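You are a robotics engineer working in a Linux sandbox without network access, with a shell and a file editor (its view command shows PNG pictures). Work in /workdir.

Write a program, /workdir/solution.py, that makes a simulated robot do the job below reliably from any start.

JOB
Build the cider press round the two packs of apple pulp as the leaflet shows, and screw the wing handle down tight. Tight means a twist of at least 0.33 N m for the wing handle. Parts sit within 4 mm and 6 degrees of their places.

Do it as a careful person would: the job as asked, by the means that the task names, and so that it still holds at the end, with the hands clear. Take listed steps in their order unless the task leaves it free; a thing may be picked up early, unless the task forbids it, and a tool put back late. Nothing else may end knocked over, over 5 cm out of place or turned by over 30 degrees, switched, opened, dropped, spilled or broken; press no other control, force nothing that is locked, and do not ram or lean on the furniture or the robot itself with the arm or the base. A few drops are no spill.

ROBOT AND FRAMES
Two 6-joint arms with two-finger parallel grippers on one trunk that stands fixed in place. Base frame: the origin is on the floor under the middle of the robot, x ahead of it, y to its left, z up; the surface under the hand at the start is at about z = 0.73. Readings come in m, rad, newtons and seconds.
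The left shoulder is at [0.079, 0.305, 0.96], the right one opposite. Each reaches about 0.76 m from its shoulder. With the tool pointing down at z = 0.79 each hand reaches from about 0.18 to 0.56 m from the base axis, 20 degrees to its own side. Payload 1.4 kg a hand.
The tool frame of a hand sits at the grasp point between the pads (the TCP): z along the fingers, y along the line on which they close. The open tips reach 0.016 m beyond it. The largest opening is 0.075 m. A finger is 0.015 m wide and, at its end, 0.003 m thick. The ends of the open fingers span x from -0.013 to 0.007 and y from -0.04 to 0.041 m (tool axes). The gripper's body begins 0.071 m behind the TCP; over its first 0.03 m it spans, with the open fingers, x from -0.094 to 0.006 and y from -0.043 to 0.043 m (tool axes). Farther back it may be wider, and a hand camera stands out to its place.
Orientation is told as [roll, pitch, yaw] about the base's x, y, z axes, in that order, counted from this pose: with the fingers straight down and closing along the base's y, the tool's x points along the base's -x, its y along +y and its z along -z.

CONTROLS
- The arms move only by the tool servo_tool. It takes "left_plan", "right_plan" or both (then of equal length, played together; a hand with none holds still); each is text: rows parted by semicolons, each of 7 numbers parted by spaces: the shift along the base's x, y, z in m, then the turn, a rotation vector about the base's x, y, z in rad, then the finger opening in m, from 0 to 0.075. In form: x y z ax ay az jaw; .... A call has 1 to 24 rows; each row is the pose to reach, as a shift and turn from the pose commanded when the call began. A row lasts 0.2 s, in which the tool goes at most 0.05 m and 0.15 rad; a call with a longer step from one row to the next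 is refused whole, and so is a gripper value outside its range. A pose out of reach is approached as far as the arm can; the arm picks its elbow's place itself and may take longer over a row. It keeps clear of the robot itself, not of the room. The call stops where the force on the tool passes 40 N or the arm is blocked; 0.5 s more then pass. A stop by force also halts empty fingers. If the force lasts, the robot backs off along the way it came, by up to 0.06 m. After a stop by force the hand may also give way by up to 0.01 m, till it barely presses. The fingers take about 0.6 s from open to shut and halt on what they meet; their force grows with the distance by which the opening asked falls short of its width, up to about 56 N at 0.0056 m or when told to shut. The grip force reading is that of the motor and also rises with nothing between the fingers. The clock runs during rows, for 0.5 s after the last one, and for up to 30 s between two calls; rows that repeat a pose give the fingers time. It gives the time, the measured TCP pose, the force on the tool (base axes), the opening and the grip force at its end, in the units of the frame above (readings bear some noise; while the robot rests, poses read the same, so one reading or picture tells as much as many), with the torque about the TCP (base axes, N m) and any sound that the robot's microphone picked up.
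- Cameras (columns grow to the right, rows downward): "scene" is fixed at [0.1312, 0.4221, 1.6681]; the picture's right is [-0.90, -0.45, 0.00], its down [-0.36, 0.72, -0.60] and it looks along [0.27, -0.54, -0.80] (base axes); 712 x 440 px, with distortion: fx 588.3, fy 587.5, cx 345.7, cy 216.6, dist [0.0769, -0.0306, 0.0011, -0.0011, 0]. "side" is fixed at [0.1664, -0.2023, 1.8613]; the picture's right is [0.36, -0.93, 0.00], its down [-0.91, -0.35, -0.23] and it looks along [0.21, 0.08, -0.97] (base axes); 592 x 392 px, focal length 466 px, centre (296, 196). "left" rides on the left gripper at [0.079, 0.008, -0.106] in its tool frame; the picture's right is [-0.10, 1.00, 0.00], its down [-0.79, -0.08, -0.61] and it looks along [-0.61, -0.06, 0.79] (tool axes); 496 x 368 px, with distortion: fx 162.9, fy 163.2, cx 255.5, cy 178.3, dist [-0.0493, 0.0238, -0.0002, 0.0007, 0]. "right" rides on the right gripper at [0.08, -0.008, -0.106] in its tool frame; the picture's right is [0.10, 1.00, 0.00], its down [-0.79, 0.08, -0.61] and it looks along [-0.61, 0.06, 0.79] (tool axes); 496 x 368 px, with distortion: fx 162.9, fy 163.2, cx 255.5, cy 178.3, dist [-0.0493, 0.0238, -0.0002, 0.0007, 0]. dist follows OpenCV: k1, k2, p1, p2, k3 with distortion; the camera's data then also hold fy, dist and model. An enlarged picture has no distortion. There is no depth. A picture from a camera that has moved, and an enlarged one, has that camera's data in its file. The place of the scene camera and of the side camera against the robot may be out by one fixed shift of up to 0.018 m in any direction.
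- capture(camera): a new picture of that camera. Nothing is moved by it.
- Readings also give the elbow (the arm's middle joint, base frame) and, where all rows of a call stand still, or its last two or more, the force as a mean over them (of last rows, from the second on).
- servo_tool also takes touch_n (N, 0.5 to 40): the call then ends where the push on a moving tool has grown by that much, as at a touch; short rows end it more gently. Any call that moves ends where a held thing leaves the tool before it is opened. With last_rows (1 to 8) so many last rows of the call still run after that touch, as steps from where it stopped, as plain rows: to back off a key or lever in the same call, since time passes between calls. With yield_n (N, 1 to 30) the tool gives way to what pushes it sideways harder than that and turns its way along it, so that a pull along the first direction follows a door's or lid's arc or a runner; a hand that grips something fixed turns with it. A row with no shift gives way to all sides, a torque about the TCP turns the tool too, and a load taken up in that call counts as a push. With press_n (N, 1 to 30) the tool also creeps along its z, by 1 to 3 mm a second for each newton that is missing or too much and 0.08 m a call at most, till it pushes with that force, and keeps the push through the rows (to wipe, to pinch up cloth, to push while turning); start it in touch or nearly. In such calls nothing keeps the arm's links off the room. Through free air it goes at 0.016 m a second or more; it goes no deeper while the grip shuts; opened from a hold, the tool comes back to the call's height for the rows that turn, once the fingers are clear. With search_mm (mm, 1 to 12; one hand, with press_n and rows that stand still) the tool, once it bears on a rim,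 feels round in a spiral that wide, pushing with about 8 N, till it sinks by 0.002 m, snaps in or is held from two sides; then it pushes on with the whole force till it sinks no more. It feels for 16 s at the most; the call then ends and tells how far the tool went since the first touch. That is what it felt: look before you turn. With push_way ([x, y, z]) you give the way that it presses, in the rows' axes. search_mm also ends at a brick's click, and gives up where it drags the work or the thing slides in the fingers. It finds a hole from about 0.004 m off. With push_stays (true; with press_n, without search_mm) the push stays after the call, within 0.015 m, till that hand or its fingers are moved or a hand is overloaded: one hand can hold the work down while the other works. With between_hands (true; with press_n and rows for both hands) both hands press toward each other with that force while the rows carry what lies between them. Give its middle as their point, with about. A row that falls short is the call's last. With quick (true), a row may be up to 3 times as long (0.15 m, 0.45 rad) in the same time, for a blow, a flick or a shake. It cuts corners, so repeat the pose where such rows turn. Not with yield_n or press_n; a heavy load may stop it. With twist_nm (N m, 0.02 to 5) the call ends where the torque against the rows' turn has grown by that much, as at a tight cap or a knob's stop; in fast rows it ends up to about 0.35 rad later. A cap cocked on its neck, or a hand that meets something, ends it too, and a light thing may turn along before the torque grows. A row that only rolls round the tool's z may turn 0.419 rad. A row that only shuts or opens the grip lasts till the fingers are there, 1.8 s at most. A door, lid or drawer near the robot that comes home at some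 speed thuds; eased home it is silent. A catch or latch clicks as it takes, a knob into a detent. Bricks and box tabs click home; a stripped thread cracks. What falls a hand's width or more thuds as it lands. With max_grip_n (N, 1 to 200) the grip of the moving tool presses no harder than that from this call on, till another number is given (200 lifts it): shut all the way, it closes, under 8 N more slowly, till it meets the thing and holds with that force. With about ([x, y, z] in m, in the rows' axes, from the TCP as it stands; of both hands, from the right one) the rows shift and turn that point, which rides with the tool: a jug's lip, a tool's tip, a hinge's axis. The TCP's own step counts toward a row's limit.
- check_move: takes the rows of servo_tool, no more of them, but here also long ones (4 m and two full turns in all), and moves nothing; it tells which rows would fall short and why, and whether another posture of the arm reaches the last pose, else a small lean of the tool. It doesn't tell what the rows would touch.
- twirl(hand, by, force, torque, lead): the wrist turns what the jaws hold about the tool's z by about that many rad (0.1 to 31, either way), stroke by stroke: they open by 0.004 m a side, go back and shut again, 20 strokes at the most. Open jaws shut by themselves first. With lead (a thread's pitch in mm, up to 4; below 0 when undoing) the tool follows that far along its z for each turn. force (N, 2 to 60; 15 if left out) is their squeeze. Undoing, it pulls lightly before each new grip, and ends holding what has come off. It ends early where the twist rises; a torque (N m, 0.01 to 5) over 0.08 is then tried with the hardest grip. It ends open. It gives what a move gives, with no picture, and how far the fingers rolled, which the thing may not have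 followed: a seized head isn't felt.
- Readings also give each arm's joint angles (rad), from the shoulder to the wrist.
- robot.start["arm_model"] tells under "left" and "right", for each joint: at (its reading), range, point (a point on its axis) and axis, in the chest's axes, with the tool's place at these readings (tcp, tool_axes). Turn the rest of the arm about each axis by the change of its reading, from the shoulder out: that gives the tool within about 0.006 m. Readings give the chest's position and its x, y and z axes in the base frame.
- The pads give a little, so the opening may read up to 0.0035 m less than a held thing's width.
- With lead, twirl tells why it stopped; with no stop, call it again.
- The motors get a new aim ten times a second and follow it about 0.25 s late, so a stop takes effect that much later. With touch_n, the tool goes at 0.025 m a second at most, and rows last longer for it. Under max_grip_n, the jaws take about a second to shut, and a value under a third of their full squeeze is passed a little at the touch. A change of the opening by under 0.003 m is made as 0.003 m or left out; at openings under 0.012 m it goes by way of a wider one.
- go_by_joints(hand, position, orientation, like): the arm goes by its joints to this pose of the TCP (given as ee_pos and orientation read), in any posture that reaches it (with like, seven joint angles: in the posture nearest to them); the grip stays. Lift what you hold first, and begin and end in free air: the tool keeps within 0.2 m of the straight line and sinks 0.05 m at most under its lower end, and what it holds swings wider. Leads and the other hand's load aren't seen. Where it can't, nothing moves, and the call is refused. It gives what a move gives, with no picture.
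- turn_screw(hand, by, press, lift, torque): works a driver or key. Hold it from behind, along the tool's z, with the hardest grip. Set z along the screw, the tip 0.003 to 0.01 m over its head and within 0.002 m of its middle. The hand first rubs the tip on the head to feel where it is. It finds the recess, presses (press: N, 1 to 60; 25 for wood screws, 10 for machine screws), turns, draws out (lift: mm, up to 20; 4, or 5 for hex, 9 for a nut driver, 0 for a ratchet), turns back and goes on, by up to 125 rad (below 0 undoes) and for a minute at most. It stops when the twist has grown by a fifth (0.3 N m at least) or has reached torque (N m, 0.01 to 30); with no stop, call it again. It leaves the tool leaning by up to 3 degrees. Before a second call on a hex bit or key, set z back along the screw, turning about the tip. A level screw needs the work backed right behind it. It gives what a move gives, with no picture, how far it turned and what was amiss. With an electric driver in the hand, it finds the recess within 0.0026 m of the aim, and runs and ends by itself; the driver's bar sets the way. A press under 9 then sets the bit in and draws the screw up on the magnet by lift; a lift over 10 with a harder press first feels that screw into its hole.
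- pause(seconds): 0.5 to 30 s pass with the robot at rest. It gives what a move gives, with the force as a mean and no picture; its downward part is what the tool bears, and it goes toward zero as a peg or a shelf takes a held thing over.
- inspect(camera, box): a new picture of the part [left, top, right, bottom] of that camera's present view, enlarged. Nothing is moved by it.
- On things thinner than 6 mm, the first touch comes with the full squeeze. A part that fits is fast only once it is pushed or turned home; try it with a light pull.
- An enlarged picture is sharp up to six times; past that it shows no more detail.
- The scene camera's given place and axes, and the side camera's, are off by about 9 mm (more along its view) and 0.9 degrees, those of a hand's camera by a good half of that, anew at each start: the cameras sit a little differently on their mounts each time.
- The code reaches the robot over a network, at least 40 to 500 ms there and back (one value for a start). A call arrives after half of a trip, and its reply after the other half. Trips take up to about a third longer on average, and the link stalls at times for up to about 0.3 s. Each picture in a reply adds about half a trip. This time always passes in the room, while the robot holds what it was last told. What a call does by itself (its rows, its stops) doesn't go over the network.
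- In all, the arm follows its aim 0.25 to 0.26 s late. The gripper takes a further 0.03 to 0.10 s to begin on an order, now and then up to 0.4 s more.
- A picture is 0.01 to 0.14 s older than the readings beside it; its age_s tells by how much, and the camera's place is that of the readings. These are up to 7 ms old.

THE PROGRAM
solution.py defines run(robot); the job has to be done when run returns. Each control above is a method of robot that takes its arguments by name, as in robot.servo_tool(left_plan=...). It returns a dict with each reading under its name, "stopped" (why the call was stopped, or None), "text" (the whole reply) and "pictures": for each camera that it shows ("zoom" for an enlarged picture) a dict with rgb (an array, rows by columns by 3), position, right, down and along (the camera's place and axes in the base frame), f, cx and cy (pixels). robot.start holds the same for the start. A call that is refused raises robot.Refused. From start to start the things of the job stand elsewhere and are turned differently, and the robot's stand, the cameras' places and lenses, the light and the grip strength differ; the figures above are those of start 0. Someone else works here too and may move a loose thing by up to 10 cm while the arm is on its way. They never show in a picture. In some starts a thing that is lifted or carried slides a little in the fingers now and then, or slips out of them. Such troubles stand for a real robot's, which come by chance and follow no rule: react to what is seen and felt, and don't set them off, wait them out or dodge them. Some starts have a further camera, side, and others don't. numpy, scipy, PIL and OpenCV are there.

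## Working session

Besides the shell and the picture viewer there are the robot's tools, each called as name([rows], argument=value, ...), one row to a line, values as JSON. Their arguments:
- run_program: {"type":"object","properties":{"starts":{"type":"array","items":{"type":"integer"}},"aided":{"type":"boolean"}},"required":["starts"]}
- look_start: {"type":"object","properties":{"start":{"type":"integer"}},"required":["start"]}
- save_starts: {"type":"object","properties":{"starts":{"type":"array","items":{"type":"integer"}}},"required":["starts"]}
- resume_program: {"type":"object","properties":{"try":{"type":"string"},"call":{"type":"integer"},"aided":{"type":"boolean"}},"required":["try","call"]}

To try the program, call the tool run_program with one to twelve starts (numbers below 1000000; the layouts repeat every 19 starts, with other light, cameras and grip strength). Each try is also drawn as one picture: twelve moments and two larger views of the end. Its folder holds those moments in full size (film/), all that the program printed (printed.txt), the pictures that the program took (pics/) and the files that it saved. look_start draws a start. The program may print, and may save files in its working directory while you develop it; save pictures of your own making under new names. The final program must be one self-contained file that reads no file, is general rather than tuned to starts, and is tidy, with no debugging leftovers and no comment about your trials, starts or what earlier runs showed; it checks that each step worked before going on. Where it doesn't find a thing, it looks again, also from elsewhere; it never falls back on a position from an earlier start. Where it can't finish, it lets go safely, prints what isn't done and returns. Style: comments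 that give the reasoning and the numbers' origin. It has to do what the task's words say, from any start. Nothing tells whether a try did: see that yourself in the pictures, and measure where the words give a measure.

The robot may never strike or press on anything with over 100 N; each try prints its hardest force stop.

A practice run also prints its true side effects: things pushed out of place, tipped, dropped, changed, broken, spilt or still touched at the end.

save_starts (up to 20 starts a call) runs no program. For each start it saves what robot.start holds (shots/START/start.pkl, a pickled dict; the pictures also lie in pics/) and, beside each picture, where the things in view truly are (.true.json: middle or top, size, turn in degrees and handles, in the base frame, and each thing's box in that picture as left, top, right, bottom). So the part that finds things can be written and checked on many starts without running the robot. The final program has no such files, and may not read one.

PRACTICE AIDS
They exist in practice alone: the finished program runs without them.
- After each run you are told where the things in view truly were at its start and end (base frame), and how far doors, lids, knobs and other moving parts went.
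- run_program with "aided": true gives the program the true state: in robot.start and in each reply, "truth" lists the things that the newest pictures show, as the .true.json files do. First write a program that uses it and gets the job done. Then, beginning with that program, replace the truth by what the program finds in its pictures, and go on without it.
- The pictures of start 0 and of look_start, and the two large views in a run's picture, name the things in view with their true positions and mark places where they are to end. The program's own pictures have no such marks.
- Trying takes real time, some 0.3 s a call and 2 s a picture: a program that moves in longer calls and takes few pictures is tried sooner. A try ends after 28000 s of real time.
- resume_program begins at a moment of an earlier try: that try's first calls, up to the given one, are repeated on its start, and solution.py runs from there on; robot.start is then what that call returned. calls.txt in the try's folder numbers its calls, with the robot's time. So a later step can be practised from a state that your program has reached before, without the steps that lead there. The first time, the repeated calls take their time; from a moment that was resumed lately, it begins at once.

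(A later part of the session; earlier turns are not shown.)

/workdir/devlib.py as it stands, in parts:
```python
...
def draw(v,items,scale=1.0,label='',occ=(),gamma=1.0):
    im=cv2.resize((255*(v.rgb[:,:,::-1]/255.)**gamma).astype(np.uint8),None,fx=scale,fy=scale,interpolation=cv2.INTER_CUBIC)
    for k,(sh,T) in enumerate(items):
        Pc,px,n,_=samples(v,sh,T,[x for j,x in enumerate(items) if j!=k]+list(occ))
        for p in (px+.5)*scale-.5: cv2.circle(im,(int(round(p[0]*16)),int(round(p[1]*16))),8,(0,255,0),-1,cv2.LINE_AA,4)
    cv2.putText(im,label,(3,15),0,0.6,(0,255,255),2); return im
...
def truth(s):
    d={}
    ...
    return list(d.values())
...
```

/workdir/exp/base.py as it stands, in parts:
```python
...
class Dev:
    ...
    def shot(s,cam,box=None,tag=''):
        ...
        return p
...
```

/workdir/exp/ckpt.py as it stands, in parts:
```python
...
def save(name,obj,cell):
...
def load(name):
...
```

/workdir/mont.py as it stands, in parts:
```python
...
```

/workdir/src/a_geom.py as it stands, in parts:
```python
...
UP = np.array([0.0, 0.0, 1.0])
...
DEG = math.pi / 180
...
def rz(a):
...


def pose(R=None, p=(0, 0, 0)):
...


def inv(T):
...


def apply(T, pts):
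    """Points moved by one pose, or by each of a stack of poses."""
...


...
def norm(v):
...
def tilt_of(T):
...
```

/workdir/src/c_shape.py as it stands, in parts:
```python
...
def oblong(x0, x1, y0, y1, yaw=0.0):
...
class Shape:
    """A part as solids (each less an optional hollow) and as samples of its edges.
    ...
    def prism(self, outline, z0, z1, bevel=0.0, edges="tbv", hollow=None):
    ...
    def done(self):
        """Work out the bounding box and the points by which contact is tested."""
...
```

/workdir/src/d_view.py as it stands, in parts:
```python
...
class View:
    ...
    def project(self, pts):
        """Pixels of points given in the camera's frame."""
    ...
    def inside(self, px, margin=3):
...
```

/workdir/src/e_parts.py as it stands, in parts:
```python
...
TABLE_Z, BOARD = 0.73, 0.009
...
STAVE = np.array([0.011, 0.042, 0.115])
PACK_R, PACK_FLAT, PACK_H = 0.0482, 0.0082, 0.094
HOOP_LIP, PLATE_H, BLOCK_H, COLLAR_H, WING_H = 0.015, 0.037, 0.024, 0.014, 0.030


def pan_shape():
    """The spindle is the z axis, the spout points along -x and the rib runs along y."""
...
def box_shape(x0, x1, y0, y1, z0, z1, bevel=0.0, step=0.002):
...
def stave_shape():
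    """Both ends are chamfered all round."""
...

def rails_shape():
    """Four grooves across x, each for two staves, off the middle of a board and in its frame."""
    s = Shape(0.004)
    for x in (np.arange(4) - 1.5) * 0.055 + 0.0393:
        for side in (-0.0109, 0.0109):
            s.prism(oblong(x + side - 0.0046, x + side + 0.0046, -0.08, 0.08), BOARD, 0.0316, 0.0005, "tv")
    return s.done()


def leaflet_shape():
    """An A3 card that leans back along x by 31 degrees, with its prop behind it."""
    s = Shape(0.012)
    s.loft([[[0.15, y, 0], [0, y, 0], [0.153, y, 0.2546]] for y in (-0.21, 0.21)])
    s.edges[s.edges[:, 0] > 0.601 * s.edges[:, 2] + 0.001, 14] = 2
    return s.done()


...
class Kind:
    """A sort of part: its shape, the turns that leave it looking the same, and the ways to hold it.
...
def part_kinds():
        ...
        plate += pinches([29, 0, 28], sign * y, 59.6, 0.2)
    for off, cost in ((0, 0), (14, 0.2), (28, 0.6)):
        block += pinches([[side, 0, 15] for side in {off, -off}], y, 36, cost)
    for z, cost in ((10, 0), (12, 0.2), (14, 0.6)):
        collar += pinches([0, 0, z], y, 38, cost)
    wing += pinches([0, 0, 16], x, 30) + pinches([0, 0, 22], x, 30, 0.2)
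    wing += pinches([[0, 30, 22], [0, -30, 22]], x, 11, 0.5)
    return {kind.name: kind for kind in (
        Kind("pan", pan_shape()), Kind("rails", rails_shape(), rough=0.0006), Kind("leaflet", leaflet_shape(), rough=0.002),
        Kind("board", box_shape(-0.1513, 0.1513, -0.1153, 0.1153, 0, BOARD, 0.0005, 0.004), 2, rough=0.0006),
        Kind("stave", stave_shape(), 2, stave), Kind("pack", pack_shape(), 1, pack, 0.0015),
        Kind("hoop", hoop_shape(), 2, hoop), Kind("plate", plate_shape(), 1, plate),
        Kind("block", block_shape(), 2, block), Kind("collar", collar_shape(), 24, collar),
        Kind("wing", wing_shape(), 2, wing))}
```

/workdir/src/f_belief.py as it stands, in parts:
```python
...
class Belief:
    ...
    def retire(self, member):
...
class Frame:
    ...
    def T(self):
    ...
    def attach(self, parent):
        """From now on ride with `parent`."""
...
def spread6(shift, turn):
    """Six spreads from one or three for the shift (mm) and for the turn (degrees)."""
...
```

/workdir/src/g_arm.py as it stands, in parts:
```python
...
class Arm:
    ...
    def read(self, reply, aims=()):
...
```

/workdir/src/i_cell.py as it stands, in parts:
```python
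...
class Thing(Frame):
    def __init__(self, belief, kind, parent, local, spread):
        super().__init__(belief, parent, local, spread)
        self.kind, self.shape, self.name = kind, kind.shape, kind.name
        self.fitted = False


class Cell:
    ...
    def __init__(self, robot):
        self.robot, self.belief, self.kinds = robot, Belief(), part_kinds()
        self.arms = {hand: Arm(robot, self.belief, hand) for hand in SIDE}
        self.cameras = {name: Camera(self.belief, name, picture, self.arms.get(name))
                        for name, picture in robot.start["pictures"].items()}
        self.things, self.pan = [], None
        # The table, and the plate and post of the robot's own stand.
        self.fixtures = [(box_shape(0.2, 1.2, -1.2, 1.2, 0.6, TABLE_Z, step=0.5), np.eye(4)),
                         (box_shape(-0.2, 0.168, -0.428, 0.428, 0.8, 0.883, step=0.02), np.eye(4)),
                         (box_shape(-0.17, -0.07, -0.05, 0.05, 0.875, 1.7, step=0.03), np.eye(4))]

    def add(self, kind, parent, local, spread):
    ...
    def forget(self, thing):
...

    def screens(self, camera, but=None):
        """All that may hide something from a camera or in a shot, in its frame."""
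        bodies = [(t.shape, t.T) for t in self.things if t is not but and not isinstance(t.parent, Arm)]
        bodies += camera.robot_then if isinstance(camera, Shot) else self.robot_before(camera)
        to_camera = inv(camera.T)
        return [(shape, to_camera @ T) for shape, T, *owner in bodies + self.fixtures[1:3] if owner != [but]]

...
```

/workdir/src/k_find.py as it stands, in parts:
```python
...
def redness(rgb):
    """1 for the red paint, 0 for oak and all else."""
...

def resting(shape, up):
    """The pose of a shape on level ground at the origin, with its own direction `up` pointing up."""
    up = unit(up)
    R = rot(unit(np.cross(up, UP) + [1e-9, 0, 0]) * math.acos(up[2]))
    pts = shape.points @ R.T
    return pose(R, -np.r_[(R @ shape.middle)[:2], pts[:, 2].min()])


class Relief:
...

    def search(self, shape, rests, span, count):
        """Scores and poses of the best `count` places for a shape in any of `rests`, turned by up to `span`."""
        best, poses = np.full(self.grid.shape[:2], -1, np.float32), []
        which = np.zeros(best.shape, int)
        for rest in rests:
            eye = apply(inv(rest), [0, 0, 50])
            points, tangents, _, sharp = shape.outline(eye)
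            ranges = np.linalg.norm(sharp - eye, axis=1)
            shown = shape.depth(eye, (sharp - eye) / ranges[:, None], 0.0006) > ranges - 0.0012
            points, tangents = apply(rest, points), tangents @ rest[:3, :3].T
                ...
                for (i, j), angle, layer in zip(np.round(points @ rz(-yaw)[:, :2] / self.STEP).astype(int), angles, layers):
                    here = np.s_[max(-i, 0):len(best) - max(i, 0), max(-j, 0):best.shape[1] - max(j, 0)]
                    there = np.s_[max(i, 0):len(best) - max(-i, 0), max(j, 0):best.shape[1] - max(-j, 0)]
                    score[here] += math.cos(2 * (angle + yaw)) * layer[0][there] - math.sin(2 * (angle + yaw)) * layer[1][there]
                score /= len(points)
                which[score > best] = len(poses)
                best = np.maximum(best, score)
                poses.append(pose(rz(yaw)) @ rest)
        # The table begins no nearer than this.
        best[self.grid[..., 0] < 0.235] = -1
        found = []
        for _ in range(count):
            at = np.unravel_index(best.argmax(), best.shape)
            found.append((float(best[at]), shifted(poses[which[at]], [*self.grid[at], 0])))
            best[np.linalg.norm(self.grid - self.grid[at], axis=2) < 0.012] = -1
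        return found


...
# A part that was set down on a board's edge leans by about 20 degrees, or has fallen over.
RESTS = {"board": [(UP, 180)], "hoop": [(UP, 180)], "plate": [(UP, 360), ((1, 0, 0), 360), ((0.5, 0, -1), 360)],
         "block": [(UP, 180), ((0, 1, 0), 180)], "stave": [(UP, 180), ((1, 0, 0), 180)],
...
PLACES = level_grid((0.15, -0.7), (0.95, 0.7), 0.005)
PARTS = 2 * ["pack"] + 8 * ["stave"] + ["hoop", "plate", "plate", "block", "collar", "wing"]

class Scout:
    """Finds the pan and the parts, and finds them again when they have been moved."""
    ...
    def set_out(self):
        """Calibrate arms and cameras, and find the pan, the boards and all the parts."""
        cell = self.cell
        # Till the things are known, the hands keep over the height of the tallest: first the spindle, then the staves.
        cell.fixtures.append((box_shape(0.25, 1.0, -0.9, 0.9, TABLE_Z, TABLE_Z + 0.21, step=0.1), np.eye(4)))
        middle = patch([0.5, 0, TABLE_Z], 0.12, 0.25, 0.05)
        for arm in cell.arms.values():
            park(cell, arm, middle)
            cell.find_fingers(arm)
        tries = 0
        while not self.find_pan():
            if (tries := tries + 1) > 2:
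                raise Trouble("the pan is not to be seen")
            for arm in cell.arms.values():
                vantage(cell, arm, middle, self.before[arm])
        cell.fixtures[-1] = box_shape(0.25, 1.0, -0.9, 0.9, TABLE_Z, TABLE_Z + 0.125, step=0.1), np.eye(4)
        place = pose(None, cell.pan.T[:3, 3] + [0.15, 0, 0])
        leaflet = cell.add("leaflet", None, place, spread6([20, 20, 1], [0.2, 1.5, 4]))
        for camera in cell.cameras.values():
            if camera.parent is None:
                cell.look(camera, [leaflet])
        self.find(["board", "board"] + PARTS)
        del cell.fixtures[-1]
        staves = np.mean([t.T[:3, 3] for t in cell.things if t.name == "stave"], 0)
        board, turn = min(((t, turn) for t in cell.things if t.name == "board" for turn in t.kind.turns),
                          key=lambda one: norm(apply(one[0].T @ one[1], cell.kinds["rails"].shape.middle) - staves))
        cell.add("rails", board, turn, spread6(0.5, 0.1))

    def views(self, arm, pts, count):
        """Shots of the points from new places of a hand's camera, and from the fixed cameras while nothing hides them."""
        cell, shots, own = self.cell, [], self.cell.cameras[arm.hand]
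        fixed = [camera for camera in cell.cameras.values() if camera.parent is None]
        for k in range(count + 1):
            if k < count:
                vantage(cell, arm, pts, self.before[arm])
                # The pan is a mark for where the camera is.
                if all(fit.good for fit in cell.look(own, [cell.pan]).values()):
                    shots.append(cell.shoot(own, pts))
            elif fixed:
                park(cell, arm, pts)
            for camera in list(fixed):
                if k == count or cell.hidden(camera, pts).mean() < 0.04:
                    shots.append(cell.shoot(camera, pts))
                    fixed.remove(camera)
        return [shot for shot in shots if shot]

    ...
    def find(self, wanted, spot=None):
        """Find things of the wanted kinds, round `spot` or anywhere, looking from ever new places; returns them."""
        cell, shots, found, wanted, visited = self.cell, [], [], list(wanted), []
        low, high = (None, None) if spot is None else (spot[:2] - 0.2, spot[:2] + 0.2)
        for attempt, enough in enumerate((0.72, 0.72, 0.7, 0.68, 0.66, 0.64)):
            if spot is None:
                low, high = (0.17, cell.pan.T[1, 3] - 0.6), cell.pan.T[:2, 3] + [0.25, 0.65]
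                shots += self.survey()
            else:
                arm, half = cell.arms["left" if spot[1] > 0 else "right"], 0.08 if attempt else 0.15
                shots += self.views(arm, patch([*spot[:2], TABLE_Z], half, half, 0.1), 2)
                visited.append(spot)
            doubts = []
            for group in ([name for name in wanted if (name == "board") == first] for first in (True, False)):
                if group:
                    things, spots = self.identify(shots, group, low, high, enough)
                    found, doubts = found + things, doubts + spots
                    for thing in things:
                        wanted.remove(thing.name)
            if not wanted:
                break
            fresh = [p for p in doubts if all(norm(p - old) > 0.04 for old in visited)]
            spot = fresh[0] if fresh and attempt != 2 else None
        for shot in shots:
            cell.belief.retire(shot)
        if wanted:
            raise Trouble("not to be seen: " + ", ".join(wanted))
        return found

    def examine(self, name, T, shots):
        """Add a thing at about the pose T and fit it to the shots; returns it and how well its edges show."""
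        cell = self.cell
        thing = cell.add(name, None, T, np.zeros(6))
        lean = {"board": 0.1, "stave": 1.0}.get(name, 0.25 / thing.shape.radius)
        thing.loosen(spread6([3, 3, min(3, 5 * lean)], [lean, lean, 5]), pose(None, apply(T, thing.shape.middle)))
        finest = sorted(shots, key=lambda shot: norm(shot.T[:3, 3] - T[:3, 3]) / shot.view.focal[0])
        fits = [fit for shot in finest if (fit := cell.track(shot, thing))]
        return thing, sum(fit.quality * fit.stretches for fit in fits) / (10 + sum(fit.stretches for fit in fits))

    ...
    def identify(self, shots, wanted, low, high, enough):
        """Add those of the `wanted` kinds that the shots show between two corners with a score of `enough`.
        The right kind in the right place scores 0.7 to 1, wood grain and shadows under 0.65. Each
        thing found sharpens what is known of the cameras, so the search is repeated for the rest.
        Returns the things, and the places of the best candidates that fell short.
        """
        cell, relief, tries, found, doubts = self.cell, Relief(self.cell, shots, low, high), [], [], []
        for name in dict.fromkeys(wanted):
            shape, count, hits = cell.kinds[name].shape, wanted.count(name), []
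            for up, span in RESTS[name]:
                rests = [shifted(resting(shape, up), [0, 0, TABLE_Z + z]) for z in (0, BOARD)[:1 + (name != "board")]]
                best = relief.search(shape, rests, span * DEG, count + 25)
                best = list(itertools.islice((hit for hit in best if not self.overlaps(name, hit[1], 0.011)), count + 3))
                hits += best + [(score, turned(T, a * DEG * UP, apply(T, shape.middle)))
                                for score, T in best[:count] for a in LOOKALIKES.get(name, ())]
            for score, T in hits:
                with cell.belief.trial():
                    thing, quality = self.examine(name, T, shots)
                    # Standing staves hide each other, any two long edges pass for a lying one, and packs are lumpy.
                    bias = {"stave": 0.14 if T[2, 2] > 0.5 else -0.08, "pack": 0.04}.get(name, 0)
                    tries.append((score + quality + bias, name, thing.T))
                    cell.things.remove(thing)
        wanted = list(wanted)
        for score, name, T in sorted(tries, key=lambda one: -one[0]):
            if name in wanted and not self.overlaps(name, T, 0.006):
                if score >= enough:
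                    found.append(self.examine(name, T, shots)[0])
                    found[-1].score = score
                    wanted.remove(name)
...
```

```bash
cd /workdir; grep -h identify runs/020_start11/log.txt | cut -c1-420 | head -12; echo; grep -h identify runs/020_start15/log.txt | cut -c1-420 | head -6; for d in runs/019_start{5,6,7,8} runs/018_start3 runs/020_start{12,16}; do echo $d; grep -h identify $d/log.txt | cut -c1-330 | tail -n +2; done; ls runs/020_start15/pics | head -50 | tr '\n' ' '
```

```text
 57 identify 12 ['board'] [] [[0.51, 0.291, 0.734], [0.474, 0.289, 0.734]]
 57 identify 12 ['board', 'board'] [('board', 0.83)] [[0.51, 0.291, 0.734], [0.474, 0.289, 0.734]]
 57 identify 12 ['pack', 'stave', 'stave', 'stave', 'stave', 'stave', 'stave', 'stave', 'stave', 'wing'] [] [[0.39, -0.245, 0.753], [0.388, -0.245, 0.753], [0.39, -0.245, 0.753]]
 57 identify 12 ['pack', 'pack', 'stave', 'stave', 'stave', 'stave', 'stave', 'stave', 'stave', 'stave', 'hoop', 'plate', 'plate', 'block', 'collar', 'wing'] [('hoop', 0.86), ('block', 0.84), ('pack', 0.83), ('collar', 0.75), ('plate', 0.73), ('plate', 0.72)] [[0.39, -0.245, 0.753], [0.388, -0.245, 0.753], [0.39, -0.245, 0.753]]
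 66 identify 16 ['board'] [] [[0.511, 0.291, 0.734], [0.473, 0.289, 0.734], [0.434, 0.288, 0.734]]
 66 identify 16 ['pack', 'stave', 'stave', 'stave', 'wing'] [] [[0.39, -0.245, 0.753], [0.388, -0.245, 0.753], [0.389, -0.245, 0.753]]
 66 identify 16 ['pack', 'stave', 'stave', 'stave', 'stave', 'stave', 'stave', 'stave', 'stave', 'wing'] [('stave', 0.91), ('stave', 0.88), ('stave', 0.87), ('stave', 0.84), ('stave', 0.84)] [[0.39, -0.245, 0.753], [0.388, -0.245, 0.753], [0.389, -0.245, 0.753]]
 77 identify 20 ['board'] [('board', 0.73)] []
 77 identify 20 ['stave', 'stave', 'wing'] [] [[0.39, -0.245, 0.753], [0.388, -0.245, 0.753], [0.392, -0.244, 0.752]]
 77 identify 20 ['pack', 'stave', 'stave', 'stave', 'wing'] [('stave', 0.89), ('pack', 0.85)] [[0.39, -0.245, 0.753], [0.388, -0.245, 0.753], [0.392, -0.244, 0.752]]
119 identify 32 ['stave'] [] [[0.598, -0.383, 0.733], [0.255, -0.612, 0.788], [0.26, -0.084, 0.788]]
119 identify 32 ['stave', 'stave', 'wing'] [('stave', 0.85), ('wing', 0.72)] [[0.598, -0.383, 0.733], [0.255, -0.612, 0.788], [0.26, -0.084, 0.788]]

 54 identify 12 ['board', 'board'] [('board', 0.9), ('board', 0.73)] []
 54 identify 12 ['wing'] [] [[0.349, 0.4, 0.744], [0.354, 0.408, 0.749], [0.349, 0.412, 0.745]]
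 54 identify 12 ['pack', 'pack', 'stave', 'stave', 'stave', 'stave', 'stave', 'stave', 'stave', 'stave', 'hoop', 'plate', 'plate', 'block', 'collar', 'wing'] [('block', 0.95), ('plate', 0.92), ('stave', 0.88), ('collar', 0.88), ('hoop', 0.87), ('plate', 0.87), ('stave', 0.84), ('stave', 0.84), ('stave', 0.83), ('stave', 0.83), ('stave', 0.82), ('pack', 0.81), ('stave', 0.8), ('stave', 0.79), ('pack', 0.78)] [[0.349, 
 63 identify 16 ['wing'] [] [[0.357, 0.407, 0.744], [0.357, 0.393, 0.744], [0.349, 0.4, 0.744]]
 71 identify 20 ['wing'] [] [[0.357, 0.406, 0.744], [0.357, 0.394, 0.744], [0.357, 0.465, 0.745]]
113 identify 32 ['wing'] [] [[0.357, 0.394, 0.745], [0.357, 0.407, 0.744], [0.349, 0.401, 0.743]]
runs/019_start5
 56 identify 12 ['board', 'board'] [('board', 0.84)] [[0.494, 0.306, 0.734], [0.479, 0.308, 0.734], [0.426, 0.312, 0.734]]
 56 identify 12 ['stave'] [] [[0.683, 0.627, 0.782], [0.433, -0.34, 0.745], [0.573, -0.377, 0.738]]
 56 identify 12 ['stave', 'stave', 'stave', 'stave'] [('stave', 0.81), ('stave', 0.79), ('stave', 0.78)] [[0.683, 0.627, 0.782], [0.433, -0.34, 0.745], [0.573, -0.377, 0.738]]
 56 identify 12 ['pack', 'pack', 'stave', 'stave', 'stave', 'stave', 'stave', 'stave', 'stave', 'stave', 'hoop', 'plate', 'plate', 'block', 'collar', 'wing'] [('pack', 0.85), ('block', 0.85), ('plate', 0.85), ('hoop', 0.84), ('stave', 0.81), ('plate', 0.8), ('pack', 0.79), ('collar', 0.77), ('stave', 0.77), ('stave', 0.77), ('wi
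 66 identify 16 ['board'] [('board', 0.84)] []
 66 identify 16 ['stave'] [('stave', 0.88)] []
runs/019_start6
 56 identify 12 ['board', 'board'] [('board', 0.85)] [[0.501, 0.482, 0.734], [0.522, 0.484, 0.734], [0.481, 0.482, 0.734]]
 56 identify 12 ['pack', 'pack', 'stave', 'stave', 'stave', 'stave', 'stave', 'stave', 'stave', 'stave', 'hoop', 'plate', 'plate', 'block', 'collar', 'wing'] [('block', 0.98), ('hoop', 0.94), ('pack', 0.93), ('collar', 0.91), ('plate', 0.9), ('pack', 0.85), ('plate', 0.83), ('stave', 0.83), ('stave', 0.8), ('stave', 0.8), ('stav
 65 identify 16 ['board'] [('board', 0.85)] []
runs/019_start7
 58 identify 12 ['board', 'board'] [('board', 0.86)] [[0.465, 0.417, 0.734], [0.459, 0.417, 0.734], [0.431, 0.454, 0.734]]
 58 identify 12 ['pack', 'pack', 'stave', 'stave', 'stave', 'stave', 'stave', 'stave', 'stave', 'stave', 'hoop', 'plate', 'plate', 'block', 'collar', 'wing'] [('block', 0.98), ('hoop', 0.94), ('pack', 0.93), ('plate', 0.91), ('collar', 0.9), ('stave', 0.88), ('plate', 0.87), ('pack', 0.85), ('stave', 0.84), ('stave', 0.84), ('st
 68 identify 16 ['board'] [('board', 0.81)] []
runs/019_start8
 58 identify 11 ['stave'] [] [[0.365, 0.137, 0.736], [0.313, -0.187, 0.788], [0.437, -0.432, 0.732]]
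 58 identify 11 ['pack', 'pack', 'stave', 'stave', 'stave', 'stave', 'stave', 'stave', 'stave', 'stave', 'hoop', 'plate', 'plate', 'block', 'collar', 'wing'] [('hoop', 0.9), ('pack', 0.86), ('block', 0.85), ('pack', 0.85), ('stave', 0.85), ('stave', 0.83), ('stave', 0.83), ('stave', 0.81), ('stave', 0.81), ('stave', 0.8), ('stav
 67 identify 15 ['stave'] [] [[0.405, 0.056, 0.793], [0.365, 0.137, 0.736], [0.325, 0.12, 0.797]]
 76 identify 19 ['stave'] [('stave', 0.88)] []
runs/018_start3
 60 identify 12 ['board', 'board'] [('board', 0.8)] [[0.449, 0.343, 0.734], [0.378, 0.343, 0.734], [0.413, 0.379, 0.734]]
 60 identify 12 ['stave', 'stave'] [] [[0.361, -0.196, 0.734], [0.547, -0.339, 0.735], [0.405, -0.195, 0.733]]
 60 identify 12 ['stave', 'stave', 'stave'] [('stave', 0.83)] [[0.361, -0.196, 0.734], [0.547, -0.339, 0.735], [0.405, -0.195, 0.733]]
 60 identify 12 ['pack', 'pack', 'stave', 'stave', 'stave', 'stave', 'stave', 'stave', 'stave', 'stave', 'hoop', 'plate', 'plate', 'block', 'collar', 'wing'] [('hoop', 0.92), ('block', 0.89), ('plate', 0.88), ('stave', 0.86), ('stave', 0.85), ('pack', 0.84), ('plate', 0.83), ('collar', 0.82), ('pack', 0.81), ('wing', 0.8), ('sta
 69 identify 16 ['board'] [('board', 0.85)] []
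 69 identify 16 ['stave', 'stave'] [('stave', 0.85), ('stave', 0.81)] []
runs/020_start12
 57 identify 12 ['board', 'board'] [('board', 0.83)] [[0.445, 0.43, 0.734], [0.439, 0.431, 0.734], [0.344, -0.105, 0.734]]
 57 identify 12 ['pack', 'pack', 'stave', 'stave', 'stave', 'stave', 'stave', 'stave', 'stave', 'stave', 'hoop', 'plate', 'plate', 'block', 'collar', 'wing'] [('block', 0.9), ('hoop', 0.86), ('plate', 0.85), ('stave', 0.82), ('pack', 0.82), ('stave', 0.8), ('collar', 0.8), ('plate', 0.79), ('pack', 0.79), ('stave', 0.78), ('stav
 66 identify 16 ['board'] [('board', 0.86)] []
runs/020_start16
 55 identify 12 ['board', 'board'] [('board', 0.92)] [[0.451, 0.474, 0.734], [0.348, -0.073, 0.733]]
 55 identify 12 ['pack', 'pack', 'stave', 'stave', 'stave', 'stave', 'stave', 'stave', 'stave', 'stave', 'hoop', 'plate', 'plate', 'block', 'collar', 'wing'] [('block', 0.96), ('plate', 0.94), ('hoop', 0.93), ('stave', 0.91), ('collar', 0.9), ('plate', 0.89), ('pack', 0.89), ('stave', 0.89), ('stave', 0.87), ('stave', 0.82), ('s
 65 identify 16 ['board'] [('board', 0.82)] []
000_left.json 000_left.png 000_right.json 000_right.png 000_scene.json 000_scene.png 000_side.json 000_side.png 002_zoom.json 002_zoom.png 005_zoom.json 005_zoom.png 006_scene.json 006_scene.png 007_right.json 007_right.png 008_left.json 008_left.png 009_side.json 009_side.png 010_zoom.json 010_zoom.png 011_zoom.json 011_zoom.png 012_zoom.json 012_zoom.png 013_zoom.json 013_zoom.png 016_left.json 016_left.png 017_zoom.json 017_zoom.png 019_zoom.json 019_zoom.png 022_zoom.json 022_zoom.png 023_zoom.json 023_zoom.png 024_zoom.json 024_zoom.png 025_zoom.json 025_zoom.png 028_zoom.json 028_zoom.png 029_zoom.json 029_zoom.png 032_zoom.json 032_zoom.png 033_zoom.json 033_zoom.png 
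```

```bash
cd /workdir && cat devlib.py | head -60; python3 mont.py /tmp/m.png 2 1.0 runs/020_start15/pics/000_scene.png runs/020_start15/pics/000_side.png runs/020_start11/pics/000_scene.png runs/020_start11/pics/000_side.png 2>&1 | tail -1; ls runs/020_start11/pics | head -12 | tr '\n' ' '
```

```text
import pickle,glob,json,sys,os
for _f in sorted(glob.glob('/workdir/src/*.py')): exec(compile(open(_f).read(),_f,'exec'))
exec(open('/workdir/exp/ckpt.py').read())
from mont import mont
np.set_printoptions(precision=4,suppress=True,linewidth=170)
def loadpics(run):
    log,pics=pickle.load(open(glob.glob(f'/workdir/runs/{run}*/log.pkl')[0],'rb'))
    for p in pics: p['rgb']=cv2.imdecode(p['png'],1)
    return log,pics
def samples(v,shape,T,occ=(),idx=None):
    """T: part in camera frame"""
    eye=inv(T)[:3,3]; P,Dn,ids,sharp=shape.outline(eye)
    Pc=apply(T,P); px=v.project(Pc); t=v.project(Pc+1e-4*Dn@T[:3,:3].T)-px; L=np.linalg.norm(t,axis=1)
    n=(t/(L[:,None]+1e-12))[:,::-1]*[-1,1]
    if idx is None:
        Ps=apply(T,sharp); dist=np.linalg.norm(Ps,axis=1)
        ok=v.inside(px)&(Pc[:,2]>0.02)&(L>0.25e-4*v.focal[0]/Pc[:,2])
        for sh,To in [(shape,T)]+list(occ):
            Ti=inv(To); ok&=sh.depth(Ti[:3,3],(Ps/dist[:,None])@Ti[:3,:3].T,0.0006)>dist-0.0012
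        idx=np.nonzero(ok)[0]
    return Pc[idx],px[idx],n[idx],idx
def jac(v,Pc,c):
    px=v.project(Pc); J=[]
    for k in range(6):
        e=np.eye(3)[k%3]*1e-6
        J.append((v.project(Pc+(e if k<3 else np.cross(e,Pc-c)))-px)/1e-6)
    return np.stack(J,-1)
def bump(T,d,c): return shifted(turned(T,d[3:],c),d[:3])
def match1(v,px,n,sig):
    off,s=v.edges_near(px,n,int(2.5*sig+2)); w=s*np.exp(-0.5*(off/sig)**2); k=w.argmax(1); r=np.arange(len(px))
    return off[r,k],w[r,k]
def refine(v,shape,T,sigs=(6,4,3,2,1.5,1.2,1.2),occ=(),prior=(0.02,0.2)):
    for sig in sigs:
        Pc,px,n,_=samples(v,shape,T,occ)
        if len(px)<10: return T,0
        c=Pc.mean(0); J=np.einsum('nij,ni->nj',jac(v,Pc,c),n); r,w=match1(v,px,n,sig)
        T=bump(T,np.linalg.solve(J.T@(J*w[:,None])/sig**2+np.diag(np.repeat(prior,3)**-2.),J.T@(w*r)/sig**2),c)
    return T,w.mean()
def draw(v,items,scale=1.0,label='',occ=(),gamma=1.0):
    im=cv2.resize((255*(v.rgb[:,:,::-1]/255.)**gamma).astype(np.uint8),None,fx=scale,fy=scale,interpolation=cv2.INTER_CUBIC)
    for k,(sh,T) in enumerate(items):
        Pc,px,n,_=samples(v,sh,T,[x for j,x in enumerate(items) if j!=k]+list(occ))
        for p in (px+.5)*scale-.5: cv2.circle(im,(int(round(p[0]*16)),int(round(p[1]*16))),8,(0,255,0),-1,cv2.LINE_AA,4)
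    cv2.putText(im,label,(3,15),0,0.6,(0,255,255),2); return im
def rectify(v,T,o,a,b,ext,res=0.0002,grid=0.01,gamma=0.7):
    """T part in camera; plane o+s*a+t*b; ext=(s0,s1,t0,t1); t upward in picture"""
    s=np.arange(ext[0],ext[1],res); t=np.arange(ext[3],ext[2],-res); S,Tt=np.meshgrid(s,t)
    P=np.array(o)+S[...,None]*np.array(a)+Tt[...,None]*np.array(b)
    im=cv2.remap(v.rgb[:,:,::-1].copy(),v.project(apply(T,P)).astype(np.float32),None,cv2.INTER_CUBIC)
    im=(255*(im/255.)**gamma).astype(np.uint8); ov=im.copy()
    for g in np.arange(np.ceil(ext[0]/grid),ext[1]/grid):
        x=int(round((g*grid-ext[0])/res)); cv2.line(ov,(x,0),(x,9999),(255,255,0),1); cv2.putText(im,'%d'%round(g*grid*1000),(x+1,10),0,0.35,(255,255,255))
    for g in np.arange(np.ceil(ext[2]/grid),ext[3]/grid):
        y=int(round((ext[3]-g*grid)/res)); cv2.line(ov,(0,y),(9999,y),(255,255,0),1); cv2.putText(im,'%d'%round(g*grid*1000),(1,y-1),0,0.35,(255,255,255))
    return cv2.addWeighted(im,0.7,ov,0.3,0)
def truth(s):
    d={}
    for f in glob.glob(f'/workdir/shots/{s}/pics/*.true.json'):
        for t in json.load(open(f))['things']: d[(t['name'],tuple(t['centre']))]=t
    return list(d.values())
000_left.json 000_left.png 000_right.json 000_right.png 000_scene.json 000_scene.png 000_side.json 000_side.png 002_zoom.json 002_zoom.png 005_zoom.json 005_zoom.png 
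```

View /tmp/m.png

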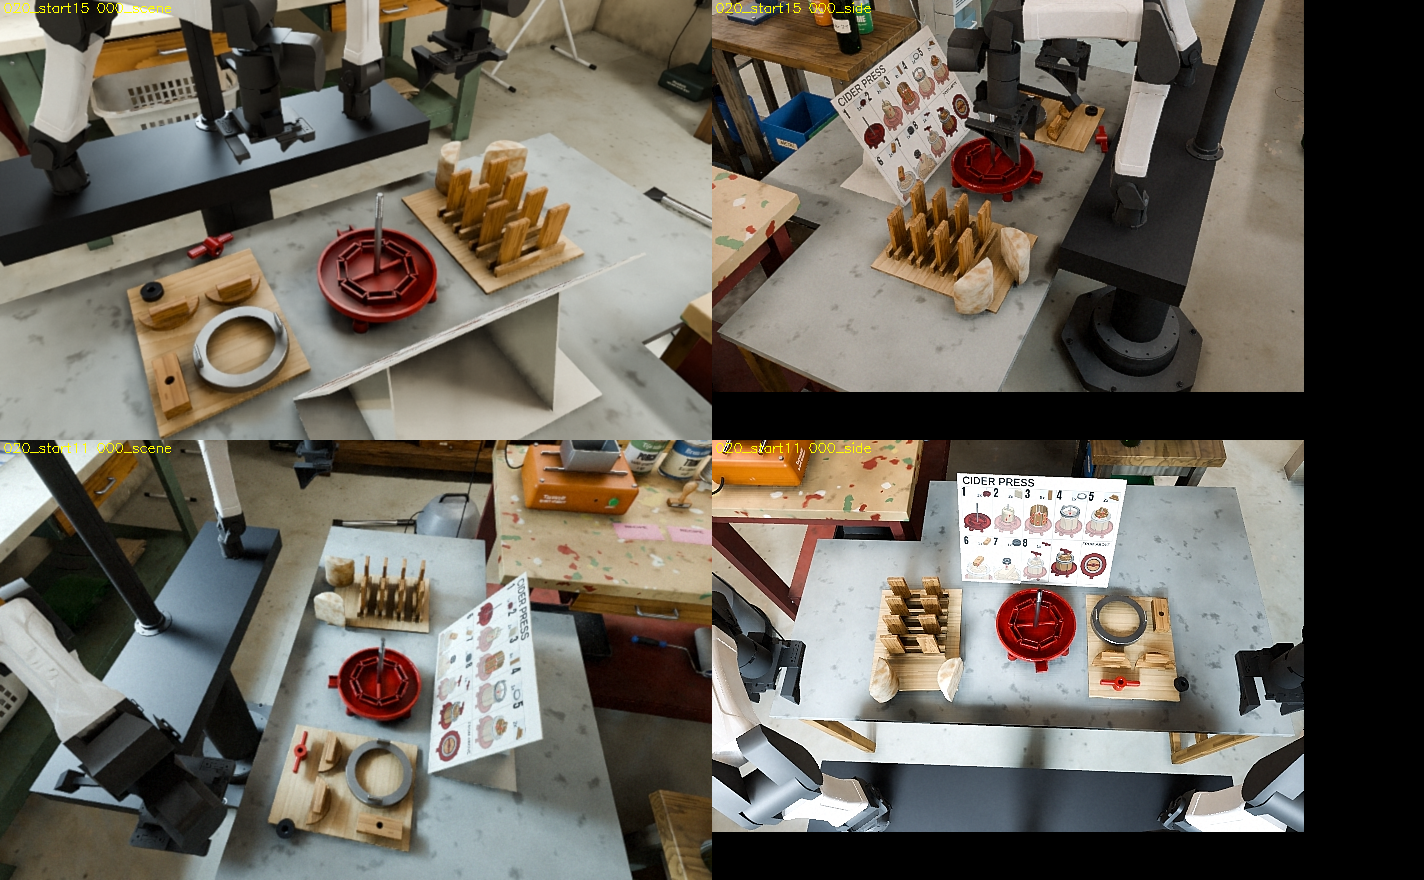

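```bash
cd /workdir && grep -h " see " runs/020_start11/log.txt | head -34 | cut -c1-130; ls runs/020_start11/ runs/020_start15
```

```text
 12   see 9 scene pan q0.76 n185 s5 [ 2.2 17.5 -7.6] [ 0.   -0.62  7.56] 
 12   see 10 right pan q0.65 n189 s5 [-2.8 15.2  3. ] [ 1.9   0.99 -1.03] 
 12   see 11 left pan q0.69 n188 s3 [ 3.9 -5.8  0.8] [-0.18 -0.19  1.64] 
 12   see 12 side pan q0.75 n191 s1 [ 7.1 -2.9 -3.9] [ 0.03 -0.42  0.1 ] 
 13   see 13 scene leaflet q0.70 n30 s1 [-3.5  6.3  0.3] [ 0.    0.72 -1.45] 
 14   see 14 side leaflet q0.52 n30 s1 [ 0.1 -1.4  0.8] [-0.11 -0.24 -0.01] 
 17   see 17 left pan q0.74 n188 s2 [ 0.5 -5.4  1.7] [-0.79  0.07  0.14] 
 20   see 20 left pan q0.72 n189 s1 [-4.5 -0.1 -3.6] [ 0.18  0.43 -0.19] 
 22   see 22 left pan q0.63 n188 s1 [-1.8  1.5 -2.8] [ 0.31  0.07 -0.07] 
 27   see 27 left pan q0.64 n190 s2 [ 0.1 -1.3  2.1] [-0.23  0.05 -0.1 ] 
 30   see 30 left pan q0.51 n185 s1 [-1.1 -0.2  1. ] [-0.19  0.03 -0.08] 
 33   see 33 left pan q0.72 n158 s0 [-0.5  0.3 -0.6] [ 0.06  0.13 -0.03] 
 38   see 38 right pan q0.70 n188 s4 [ 3.1  4.8 -0.5] [ 0.28 -0.43  0.21] 
 41   see 41 right pan q0.69 n188 s2 [-2.4  0.2  0.1] [0.23 0.2  0.15] 
 43   see 43 right pan q0.61 n191 s2 [ 0.2 -1.1 -1.8] [-0.28  0.21 -0.02] 
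 48   see 48 right pan q0.55 n188 s1 [-0.7  0.4 -0.4] [-0.08  0.15  0.07] 
 51   see 51 right pan q0.59 n188 s1 [1.3 0.3 0.3] [ 0.07  0.02 -0.03] 
 54   see 54 right pan q0.68 n167 s1 [-1.8  0.8  0.1] [0.06 0.09 0.1 ] 
 60   see 60 left pan q0.85 n8 s0 [ 0.  -0.4  0.3] [-0.03  0.03  0.03] 
 63   see 63 left pan q0.71 n163 s1 [-0.5 -0.5 -0.7] [ 0.1  -0.01 -0.04] 
 73   see 73 left pan q0.64 n186 s1 [-1.1 -0.9  1. ] [-0.13 -0.02 -0.03] 
 80   see 80 left pan q0.74 n190 s1 [ 1.6 -0.2 -0.3] [ 0.03 -0.08  0.05] 
 82   see 82 left pan q0.71 n192 s4 [ 2.6  1.6 -0.4] [ 0.1  -0.08  0.2 ] 
 84   see 84 left pan q0.69 n177 s1 [ 0.6 -0.   0.2] [ 0.02  0.12 -0.01] 
 88   see 88 left pan q0.64 n189 s1 [-0.5  0.4 -0. ] [-0.04  0.11 -0.05] 
 91   see 91 left pan q0.63 n183 s1 [-0.3  0.5 -2.2] [ 0.18  0.02 -0.01] 
 95   see 95 left pan q0.73 n134 s2 [0.1 1.3 0.2] [-0.06  0.01  0.06] 
100   see 100 right pan q0.69 n191 s4 [ 0.5 -2.3 -1.4] [-0.02  0.03 -0.15] 
103   see 103 right pan q0.70 n189 s1 [0.9 1.  0.3] [ 0.04 -0.13  0.02] 
106   see 106 right pan q0.74 n42 s0 [-0.9  0.1  0.2] [0.04 0.09 0.05] 
111   see 111 right pan q0.62 n190 s1 [-0.6  0.8  0.3] [-0.08  0.07  0.12] 
114   see 114 right pan q0.58 n183 s0 [-0.2  0.1 -0.5] [-0.11 -0.    0.05] 
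117   see 117 right pan q0.66 n191 s1 [ 0.9 -0.2  0.9] [ 0.06 -0.09 -0.06] 
122   see 122 right pan q0.75 n52 s1 [-0.9  0.1  0.8] [0.05 0.04 0.05] 
runs/020_start11/:
calls.txt
film
film.png
log.txt
ov
pics
printed.txt
rec.pkl
shots.pkl
solution.py

runs/020_start15:
calls.txt
film
film.png
log.txt
ov
pics
printed.txt
rec.pkl
shots.pkl
solution.py
```

```bash
cd /workdir && cat > /tmp/d5.py <<'E'
exec(open('/workdir/devlib.py').read())
c,shots=load(sys.argv[1]+'/shots.pkl')
print([ (s.name,np.round(s.T[:3,3],2).tolist()) for s in shots])
ims=[]
tr=truth(int(sys.argv[1].split('start')[1]))
for s in shots:
    items=[(c.kinds['stave'].shape,inv(s.T)@pose(rz((t['yaw']+90)*DEG),[*t['centre'][:2],0.739])) for t in tr if 'stave' in t['name']]
    im=draw(s.view,items,1.0,s.name); ims.append(cv2.resize(im,(496,340)))
cv2.imwrite('/tmp/m.png',np.vstack([np.hstack(ims[k:k+3]) for k in (0,3)]))
E
python3 /tmp/d5.py runs/020_start11
```

```text
[('left', [0.09, 0.53, 1.09]), ('scene', [0.57, -0.57, 1.63]), ('side', [0.06, 0.02, 1.78]), ('left', [0.1, 0.15, 0.97]), ('left', [0.38, 0.61, 0.96]), ('left', [0.22, -0.1, 1.03]), ('right', [0.05, -0.48, 1.09]), ('scene', [0.57, -0.57, 1.63]), ('side', [0.06, 0.02, 1.78]), ('right', [0.25, -0.69, 0.98]), ('right', [0.09, -0.12, 0.98]), ('right', [0.23, -0.46, 1.26])]
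```

View /tmp/m.png

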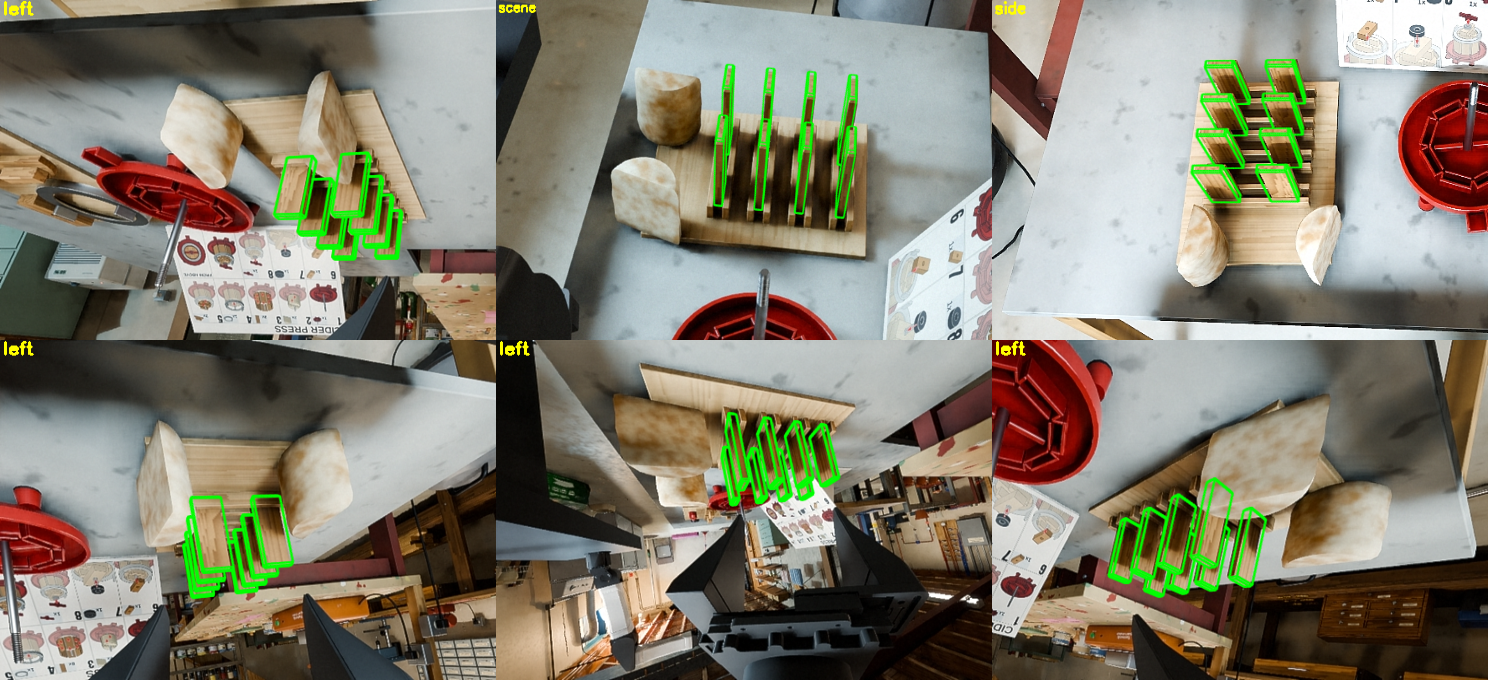

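```bash
cd /workdir && python3 - <<'E'
p='src/e_parts.py'; s=open(p).read()
old=s[s.index("def rails_shape():"):s.index("def leaflet_shape():")]
s=s.replace(old,'''def board_shape(grooves=(), staves=()):
    """A board, with grooves across x, and with staves that stand in them."""
    s = Shape(0.004)
    s.prism(oblong(-0.1513, 0.1513, -0.1153, 0.1153), 0, BOARD, 0.0005)
    for x, side in itertools.product(grooves, (-0.0109, 0.0109)):
        s.prism(oblong(x + side - 0.0046, x + side + 0.0046, -0.08, 0.08), BOARD, 0.0316, 0.0005, "tv")
    for x, y, z in staves:
        s.prism(oblong(-0.0055, 0.0055, -0.021, 0.021) + [x, y], z, z + STAVE[2], 0.0015, "tv")
    return s.done()


''')
s=s.replace('''HOOP_LIP, PLATE_H, BLOCK_H, COLLAR_H, WING_H = 0.015, 0.037, 0.024, 0.014, 0.030
''','''HOOP_LIP, PLATE_H, BLOCK_H, COLLAR_H, WING_H = 0.015, 0.037, 0.024, 0.014, 0.030
GROOVES = (np.arange(4) - 1.5) * 0.055 + 0.0393
RACK_PLACES = [(x, y, BOARD) for x in GROOVES for y in (-0.045, 0.045)]
''')
old=s[s.index('        Kind("pan", pan_shape()), Kind("rails"'):s.index('        Kind("stave", stave_shape()')]
s=s.replace(old,'''        Kind("pan", pan_shape()), Kind("leaflet", leaflet_shape(), rough=0.002),
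        Kind("board", board_shape(), rough=0.0006), Kind("rack", board_shape(GROOVES), rough=0.0006),
        Kind("full rack", board_shape(GROOVES, RACK_PLACES), rough=0.0008),
''')
open(p,'w').write(s)

p='src/i_cell.py'; s=open(p).read()
s=s.replace('''        self.kind, self.shape, self.name = kind, kind.shape, kind.name
        self.fitted = False
''','''        self.kind, self.fitted = kind, False

    @property
    def shape(self):
        return self.kind.shape

    @property
    def name(self):
        return self.kind.name

    @property
    def middle(self):
        return apply(self.T, self.shape.middle)
''').replace("box_shape(0.2, 1.2, -1.2","box_shape(0.17, 1.2, -1.2")
open(p,'w').write(s)

p='src/k_find.py'; s=open(p).read()
s=s.replace('''        # The table begins no nearer than this.
        best[self.grid[..., 0] < 0.235] = -1
''','''        best[self.grid[..., 0] < front] = -1
''').replace('''    def search(self, shape, rests, span, count):
        """Scores and poses of the best `count` places for a shape in any of `rests`, turned by up to `span`."""''','''    def search(self, shape, rests, span, count, front):
        """Scores and poses of the best `count` places beyond x = `front` for a shape in any of `rests`, turned by up to `span`."""''')
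s=s.replace('''RESTS = {"board": [(UP, 180)], "hoop": [(UP, 180)], "plate"''','''RESTS = {"board": [(UP, 180)], "full rack": [(UP, 360)], "hoop": [(UP, 180)],
         "plate"''')
s=s.replace('''PARTS = 2 * ["pack"] + 8 * ["stave"] + ["hoop", "plate", "plate", "block", "collar", "wing"]''','''GROUNDS = ["full rack", "board"]
PARTS = ["pack", "pack", "hoop", "plate", "plate", "block", "collar", "wing"]''')
old=s[s.index('        self.find(["board", "board"] + PARTS)'):s.index("    def views(self")]
s=s.replace(old,'''        rack = next(t for t in self.find(GROUNDS + PARTS) if t.name == "full rack")
        del cell.fixtures[-1]
        # The staves are easier to find together; each is looked at before it is taken.
        rack.kind = cell.kinds["rack"]
        for place in RACK_PLACES:
            cell.add("stave", rack, pose(None, place), spread6([0.8, 2, 0.3], [0.5, 1, 1.5])).attach(None)

''')
s=s.replace('''if (name == "board") == first]''','''if (name in GROUNDS) == first]''')
s=s.replace('''lean = {"board": 0.1, "stave": 1.0}.get(name, 0.25 / thing.shape.radius)''','''lean = 0.1 if name in GROUNDS else 0.25 / thing.shape.radius''')
s=s.replace('''[:1 + (name != "board")]]
                best = relief.search(shape, rests, span * DEG, count + 25)''','''[:2 - (name in GROUNDS)]]
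                best = relief.search(shape, rests, span * DEG, count + 25, cell.front())''')
s=s.replace('''                    tries.append((score + quality + bias, name, thing.T))''','''                    if name == "wing":
                        bias = 0.3 * np.mean([red_at(shot, apply(thing.T, WING_CORE)) for shot in near(shots, thing.T)[:4]]) - 0.15
                    tries.append((score + quality + bias, name, thing.T))''')
s=s.replace('''        finest = sorted(shots, key=lambda shot: norm(shot.T[:3, 3] - T[:3, 3]) / shot.view.focal[0])
        fits = [fit for shot in finest if''','''        fits = [fit for shot in near(shots, T) if''')
s=s.replace('''def resting(shape, up):''','''def red_at(shot, pts):
    column, row = np.round(shot.view.project(apply(inv(shot.T), pts))).astype(int).T
    return redness(shot.view.rgb[np.clip(row, 0, shot.view.height - 1), np.clip(column, 0, shot.view.width - 1)]).mean()


def near(shots, T):
    """The shots that have the place T in view, the finest first."""
    places = {shot: apply(inv(shot.T), T[:3, 3]) for shot in shots}
    shots = [shot for shot, p in places.items() if p[2] > 0.02 and shot.view.inside(shot.view.project(p), -40)]
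    return sorted(shots, key=lambda shot: norm(places[shot]) / shot.view.focal[0])


def resting(shape, up):''')
s=s.replace('''GROUNDS = [''','''WING_CORE = [[0, -0.035, 0.022], [0, -0.012, 0.02], [0, 0.012, 0.02], [0, 0.035, 0.022]]
GROUNDS = [''')
open(p,'w').write(s)

p='src/i_cell.py'; s=open(p).read()
s=s.replace('''    def screens(self, camera, but=None):''','''    def boards(self):
        return [t for t in self.things if t.name in ("board", "rack", "full rack")]

    def front(self):
        """The table begins at about this x: 50 to 70 mm before the boards."""
        return min((apply(t.T, t.shape.corners)[:, 0].min() for t in self.boards()), default=0.24) - 0.06

    def screens(self, camera, but=None):''')
open(p,'w').write(s)
E
cat src/d_view.py | sed -n 1,50p
cat > /tmp/d6.py <<'E'
exec(open('/workdir/devlib.py').read())
import time
for run in sys.argv[1:]:
    c,shots=load(run+'/shots.pkl'); s=int(run.split('start')[1]); t0=time.time()
    for t in list(c.things):
        t.__dict__.pop('shape',0); t.__dict__.pop('name',0)
        if t.name=='board': c.forget(t)
    sc=Scout(c); low, high = (0.15, c.pan.T[1, 3] - 0.6), c.pan.T[:2, 3] + [0.25, 0.65]
    a,_=sc.identify(shots,GROUNDS,low,high,0.72); b,d=sc.identify(shots,PARTS,low,high,0.72)
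    print(s,'%.0fs'%(time.time()-t0),' '.join('%s%.2f'%(t.name[:2],t.score) for t in a+b),'MISSING' if len(a+b)<10 else '',[(np.round(t.middle,3).tolist(),int(tilt_of(t.T)/DEG)) for t in b if t.name=='wing'],flush=True)
    rack=[t for t in a if t.name=='full rack']
    if rack and len(a+b)==10:
        rack=rack[0]; rack.kind=c.kinds['rack']
        for place in RACK_PLACES: c.add("stave", rack, pose(None, place), spread6([0.8, 2, 0.3], [0.5, 1, 1.5])).attach(None)
        for sh in shots: c.belief.retire(sh)
        del c.fixtures[-1]; c.fixtures[0]=(box_shape(0.17, 1.2, -1.2, 1.2, 0.6, TABLE_Z, step=0.5), np.eye(4))
        os.makedirs('/workdir/scenes',exist_ok=True); save('/workdir/scenes/%d.pkl'%s,(c,sc),c)
E
```

```text
# ------------------------------------------------------------------ pictures
def colour_of(rgb):
    """Brightness and two colour differences, the latter stressed: shading and wood grain change mostly the first."""
    c = np.log(cv2.GaussianBlur(rgb.astype(np.float32), (0, 0), 0.7) + 60) * 1.35
    r, g, b = c[..., 0], c[..., 1], c[..., 2]
    return np.dstack([(r + g + b) / 3, 1.2 * (r - g), 1.2 * (g - b)])


def edge_field(colour):
    """Edge direction as a doubled-angle vector, near 1 long on clear edges; clutter averages out."""
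    gx, gy = (cv2.Sobel(colour, cv2.CV_32F, *d, scale=1 / 8) for d in ((1, 0), (0, 1)))
    xx, xy, yy = (gx * gx).sum(2), (gx * gy).sum(2), (gy * gy).sum(2)
    level = xx + yy + 1.5 * cv2.GaussianBlur(xx + yy, (0, 0), 3) + 0.015 ** 2
    return np.dstack([xx - yy, 2 * xy]) / level[..., None]


class View:
    """One picture with its lens, and the edge measures taken from it."""

    def __init__(self, picture):
        self.rgb = np.ascontiguousarray(picture["rgb"])
        self.height, self.width = self.rgb.shape[:2]
        self.focal = np.array([picture["f"], picture.get("fy", picture["f"])], float)
        self.centre = np.array([picture["cx"], picture["cy"]], float)
        self.dist = np.array(picture.get("dist", np.zeros(5)), float)
        self.corner = 1.2 * ((self.centre / self.focal) ** 2).sum()
        u, _, vt = np.linalg.svd(np.c_[picture["right"], picture["down"], picture["along"]])
        self.given = pose(u @ vt, picture["position"])
        self.colour = colour_of(self.rgb)
        self.fields = {}

    def enlarged(self, box):
        """The lens, without a picture, that an enlargement of `box` would have."""
        lens, zoom = copy.copy(self), self.width / (box[2] - box[0])
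        lens.focal, lens.centre = self.focal * zoom, (self.centre - box[:2]) * zoom
        return lens

    def project(self, pts):
        """Pixels of points given in the camera's frame."""
        z = np.maximum(pts[..., 2], 1e-3)
        x, y = np.clip(pts[..., 0] / z, -4, 4), np.clip(pts[..., 1] / z, -4, 4)
        if self.dist.any():
            k1, k2, p1, p2, k3 = self.dist
            r2 = x * x + y * y
            tame = np.minimum(r2, self.corner)
            g = 1 + tame * (k1 + tame * (k2 + tame * k3))
            x, y = x * g + 2 * p1 * x * y + p2 * (r2 + 2 * x * x), y * g + p1 * (r2 + 2 * y * y) + 2 * p2 * x * y
        return np.stack([x, y], -1) * self.focal + self.centre - 0.5
```

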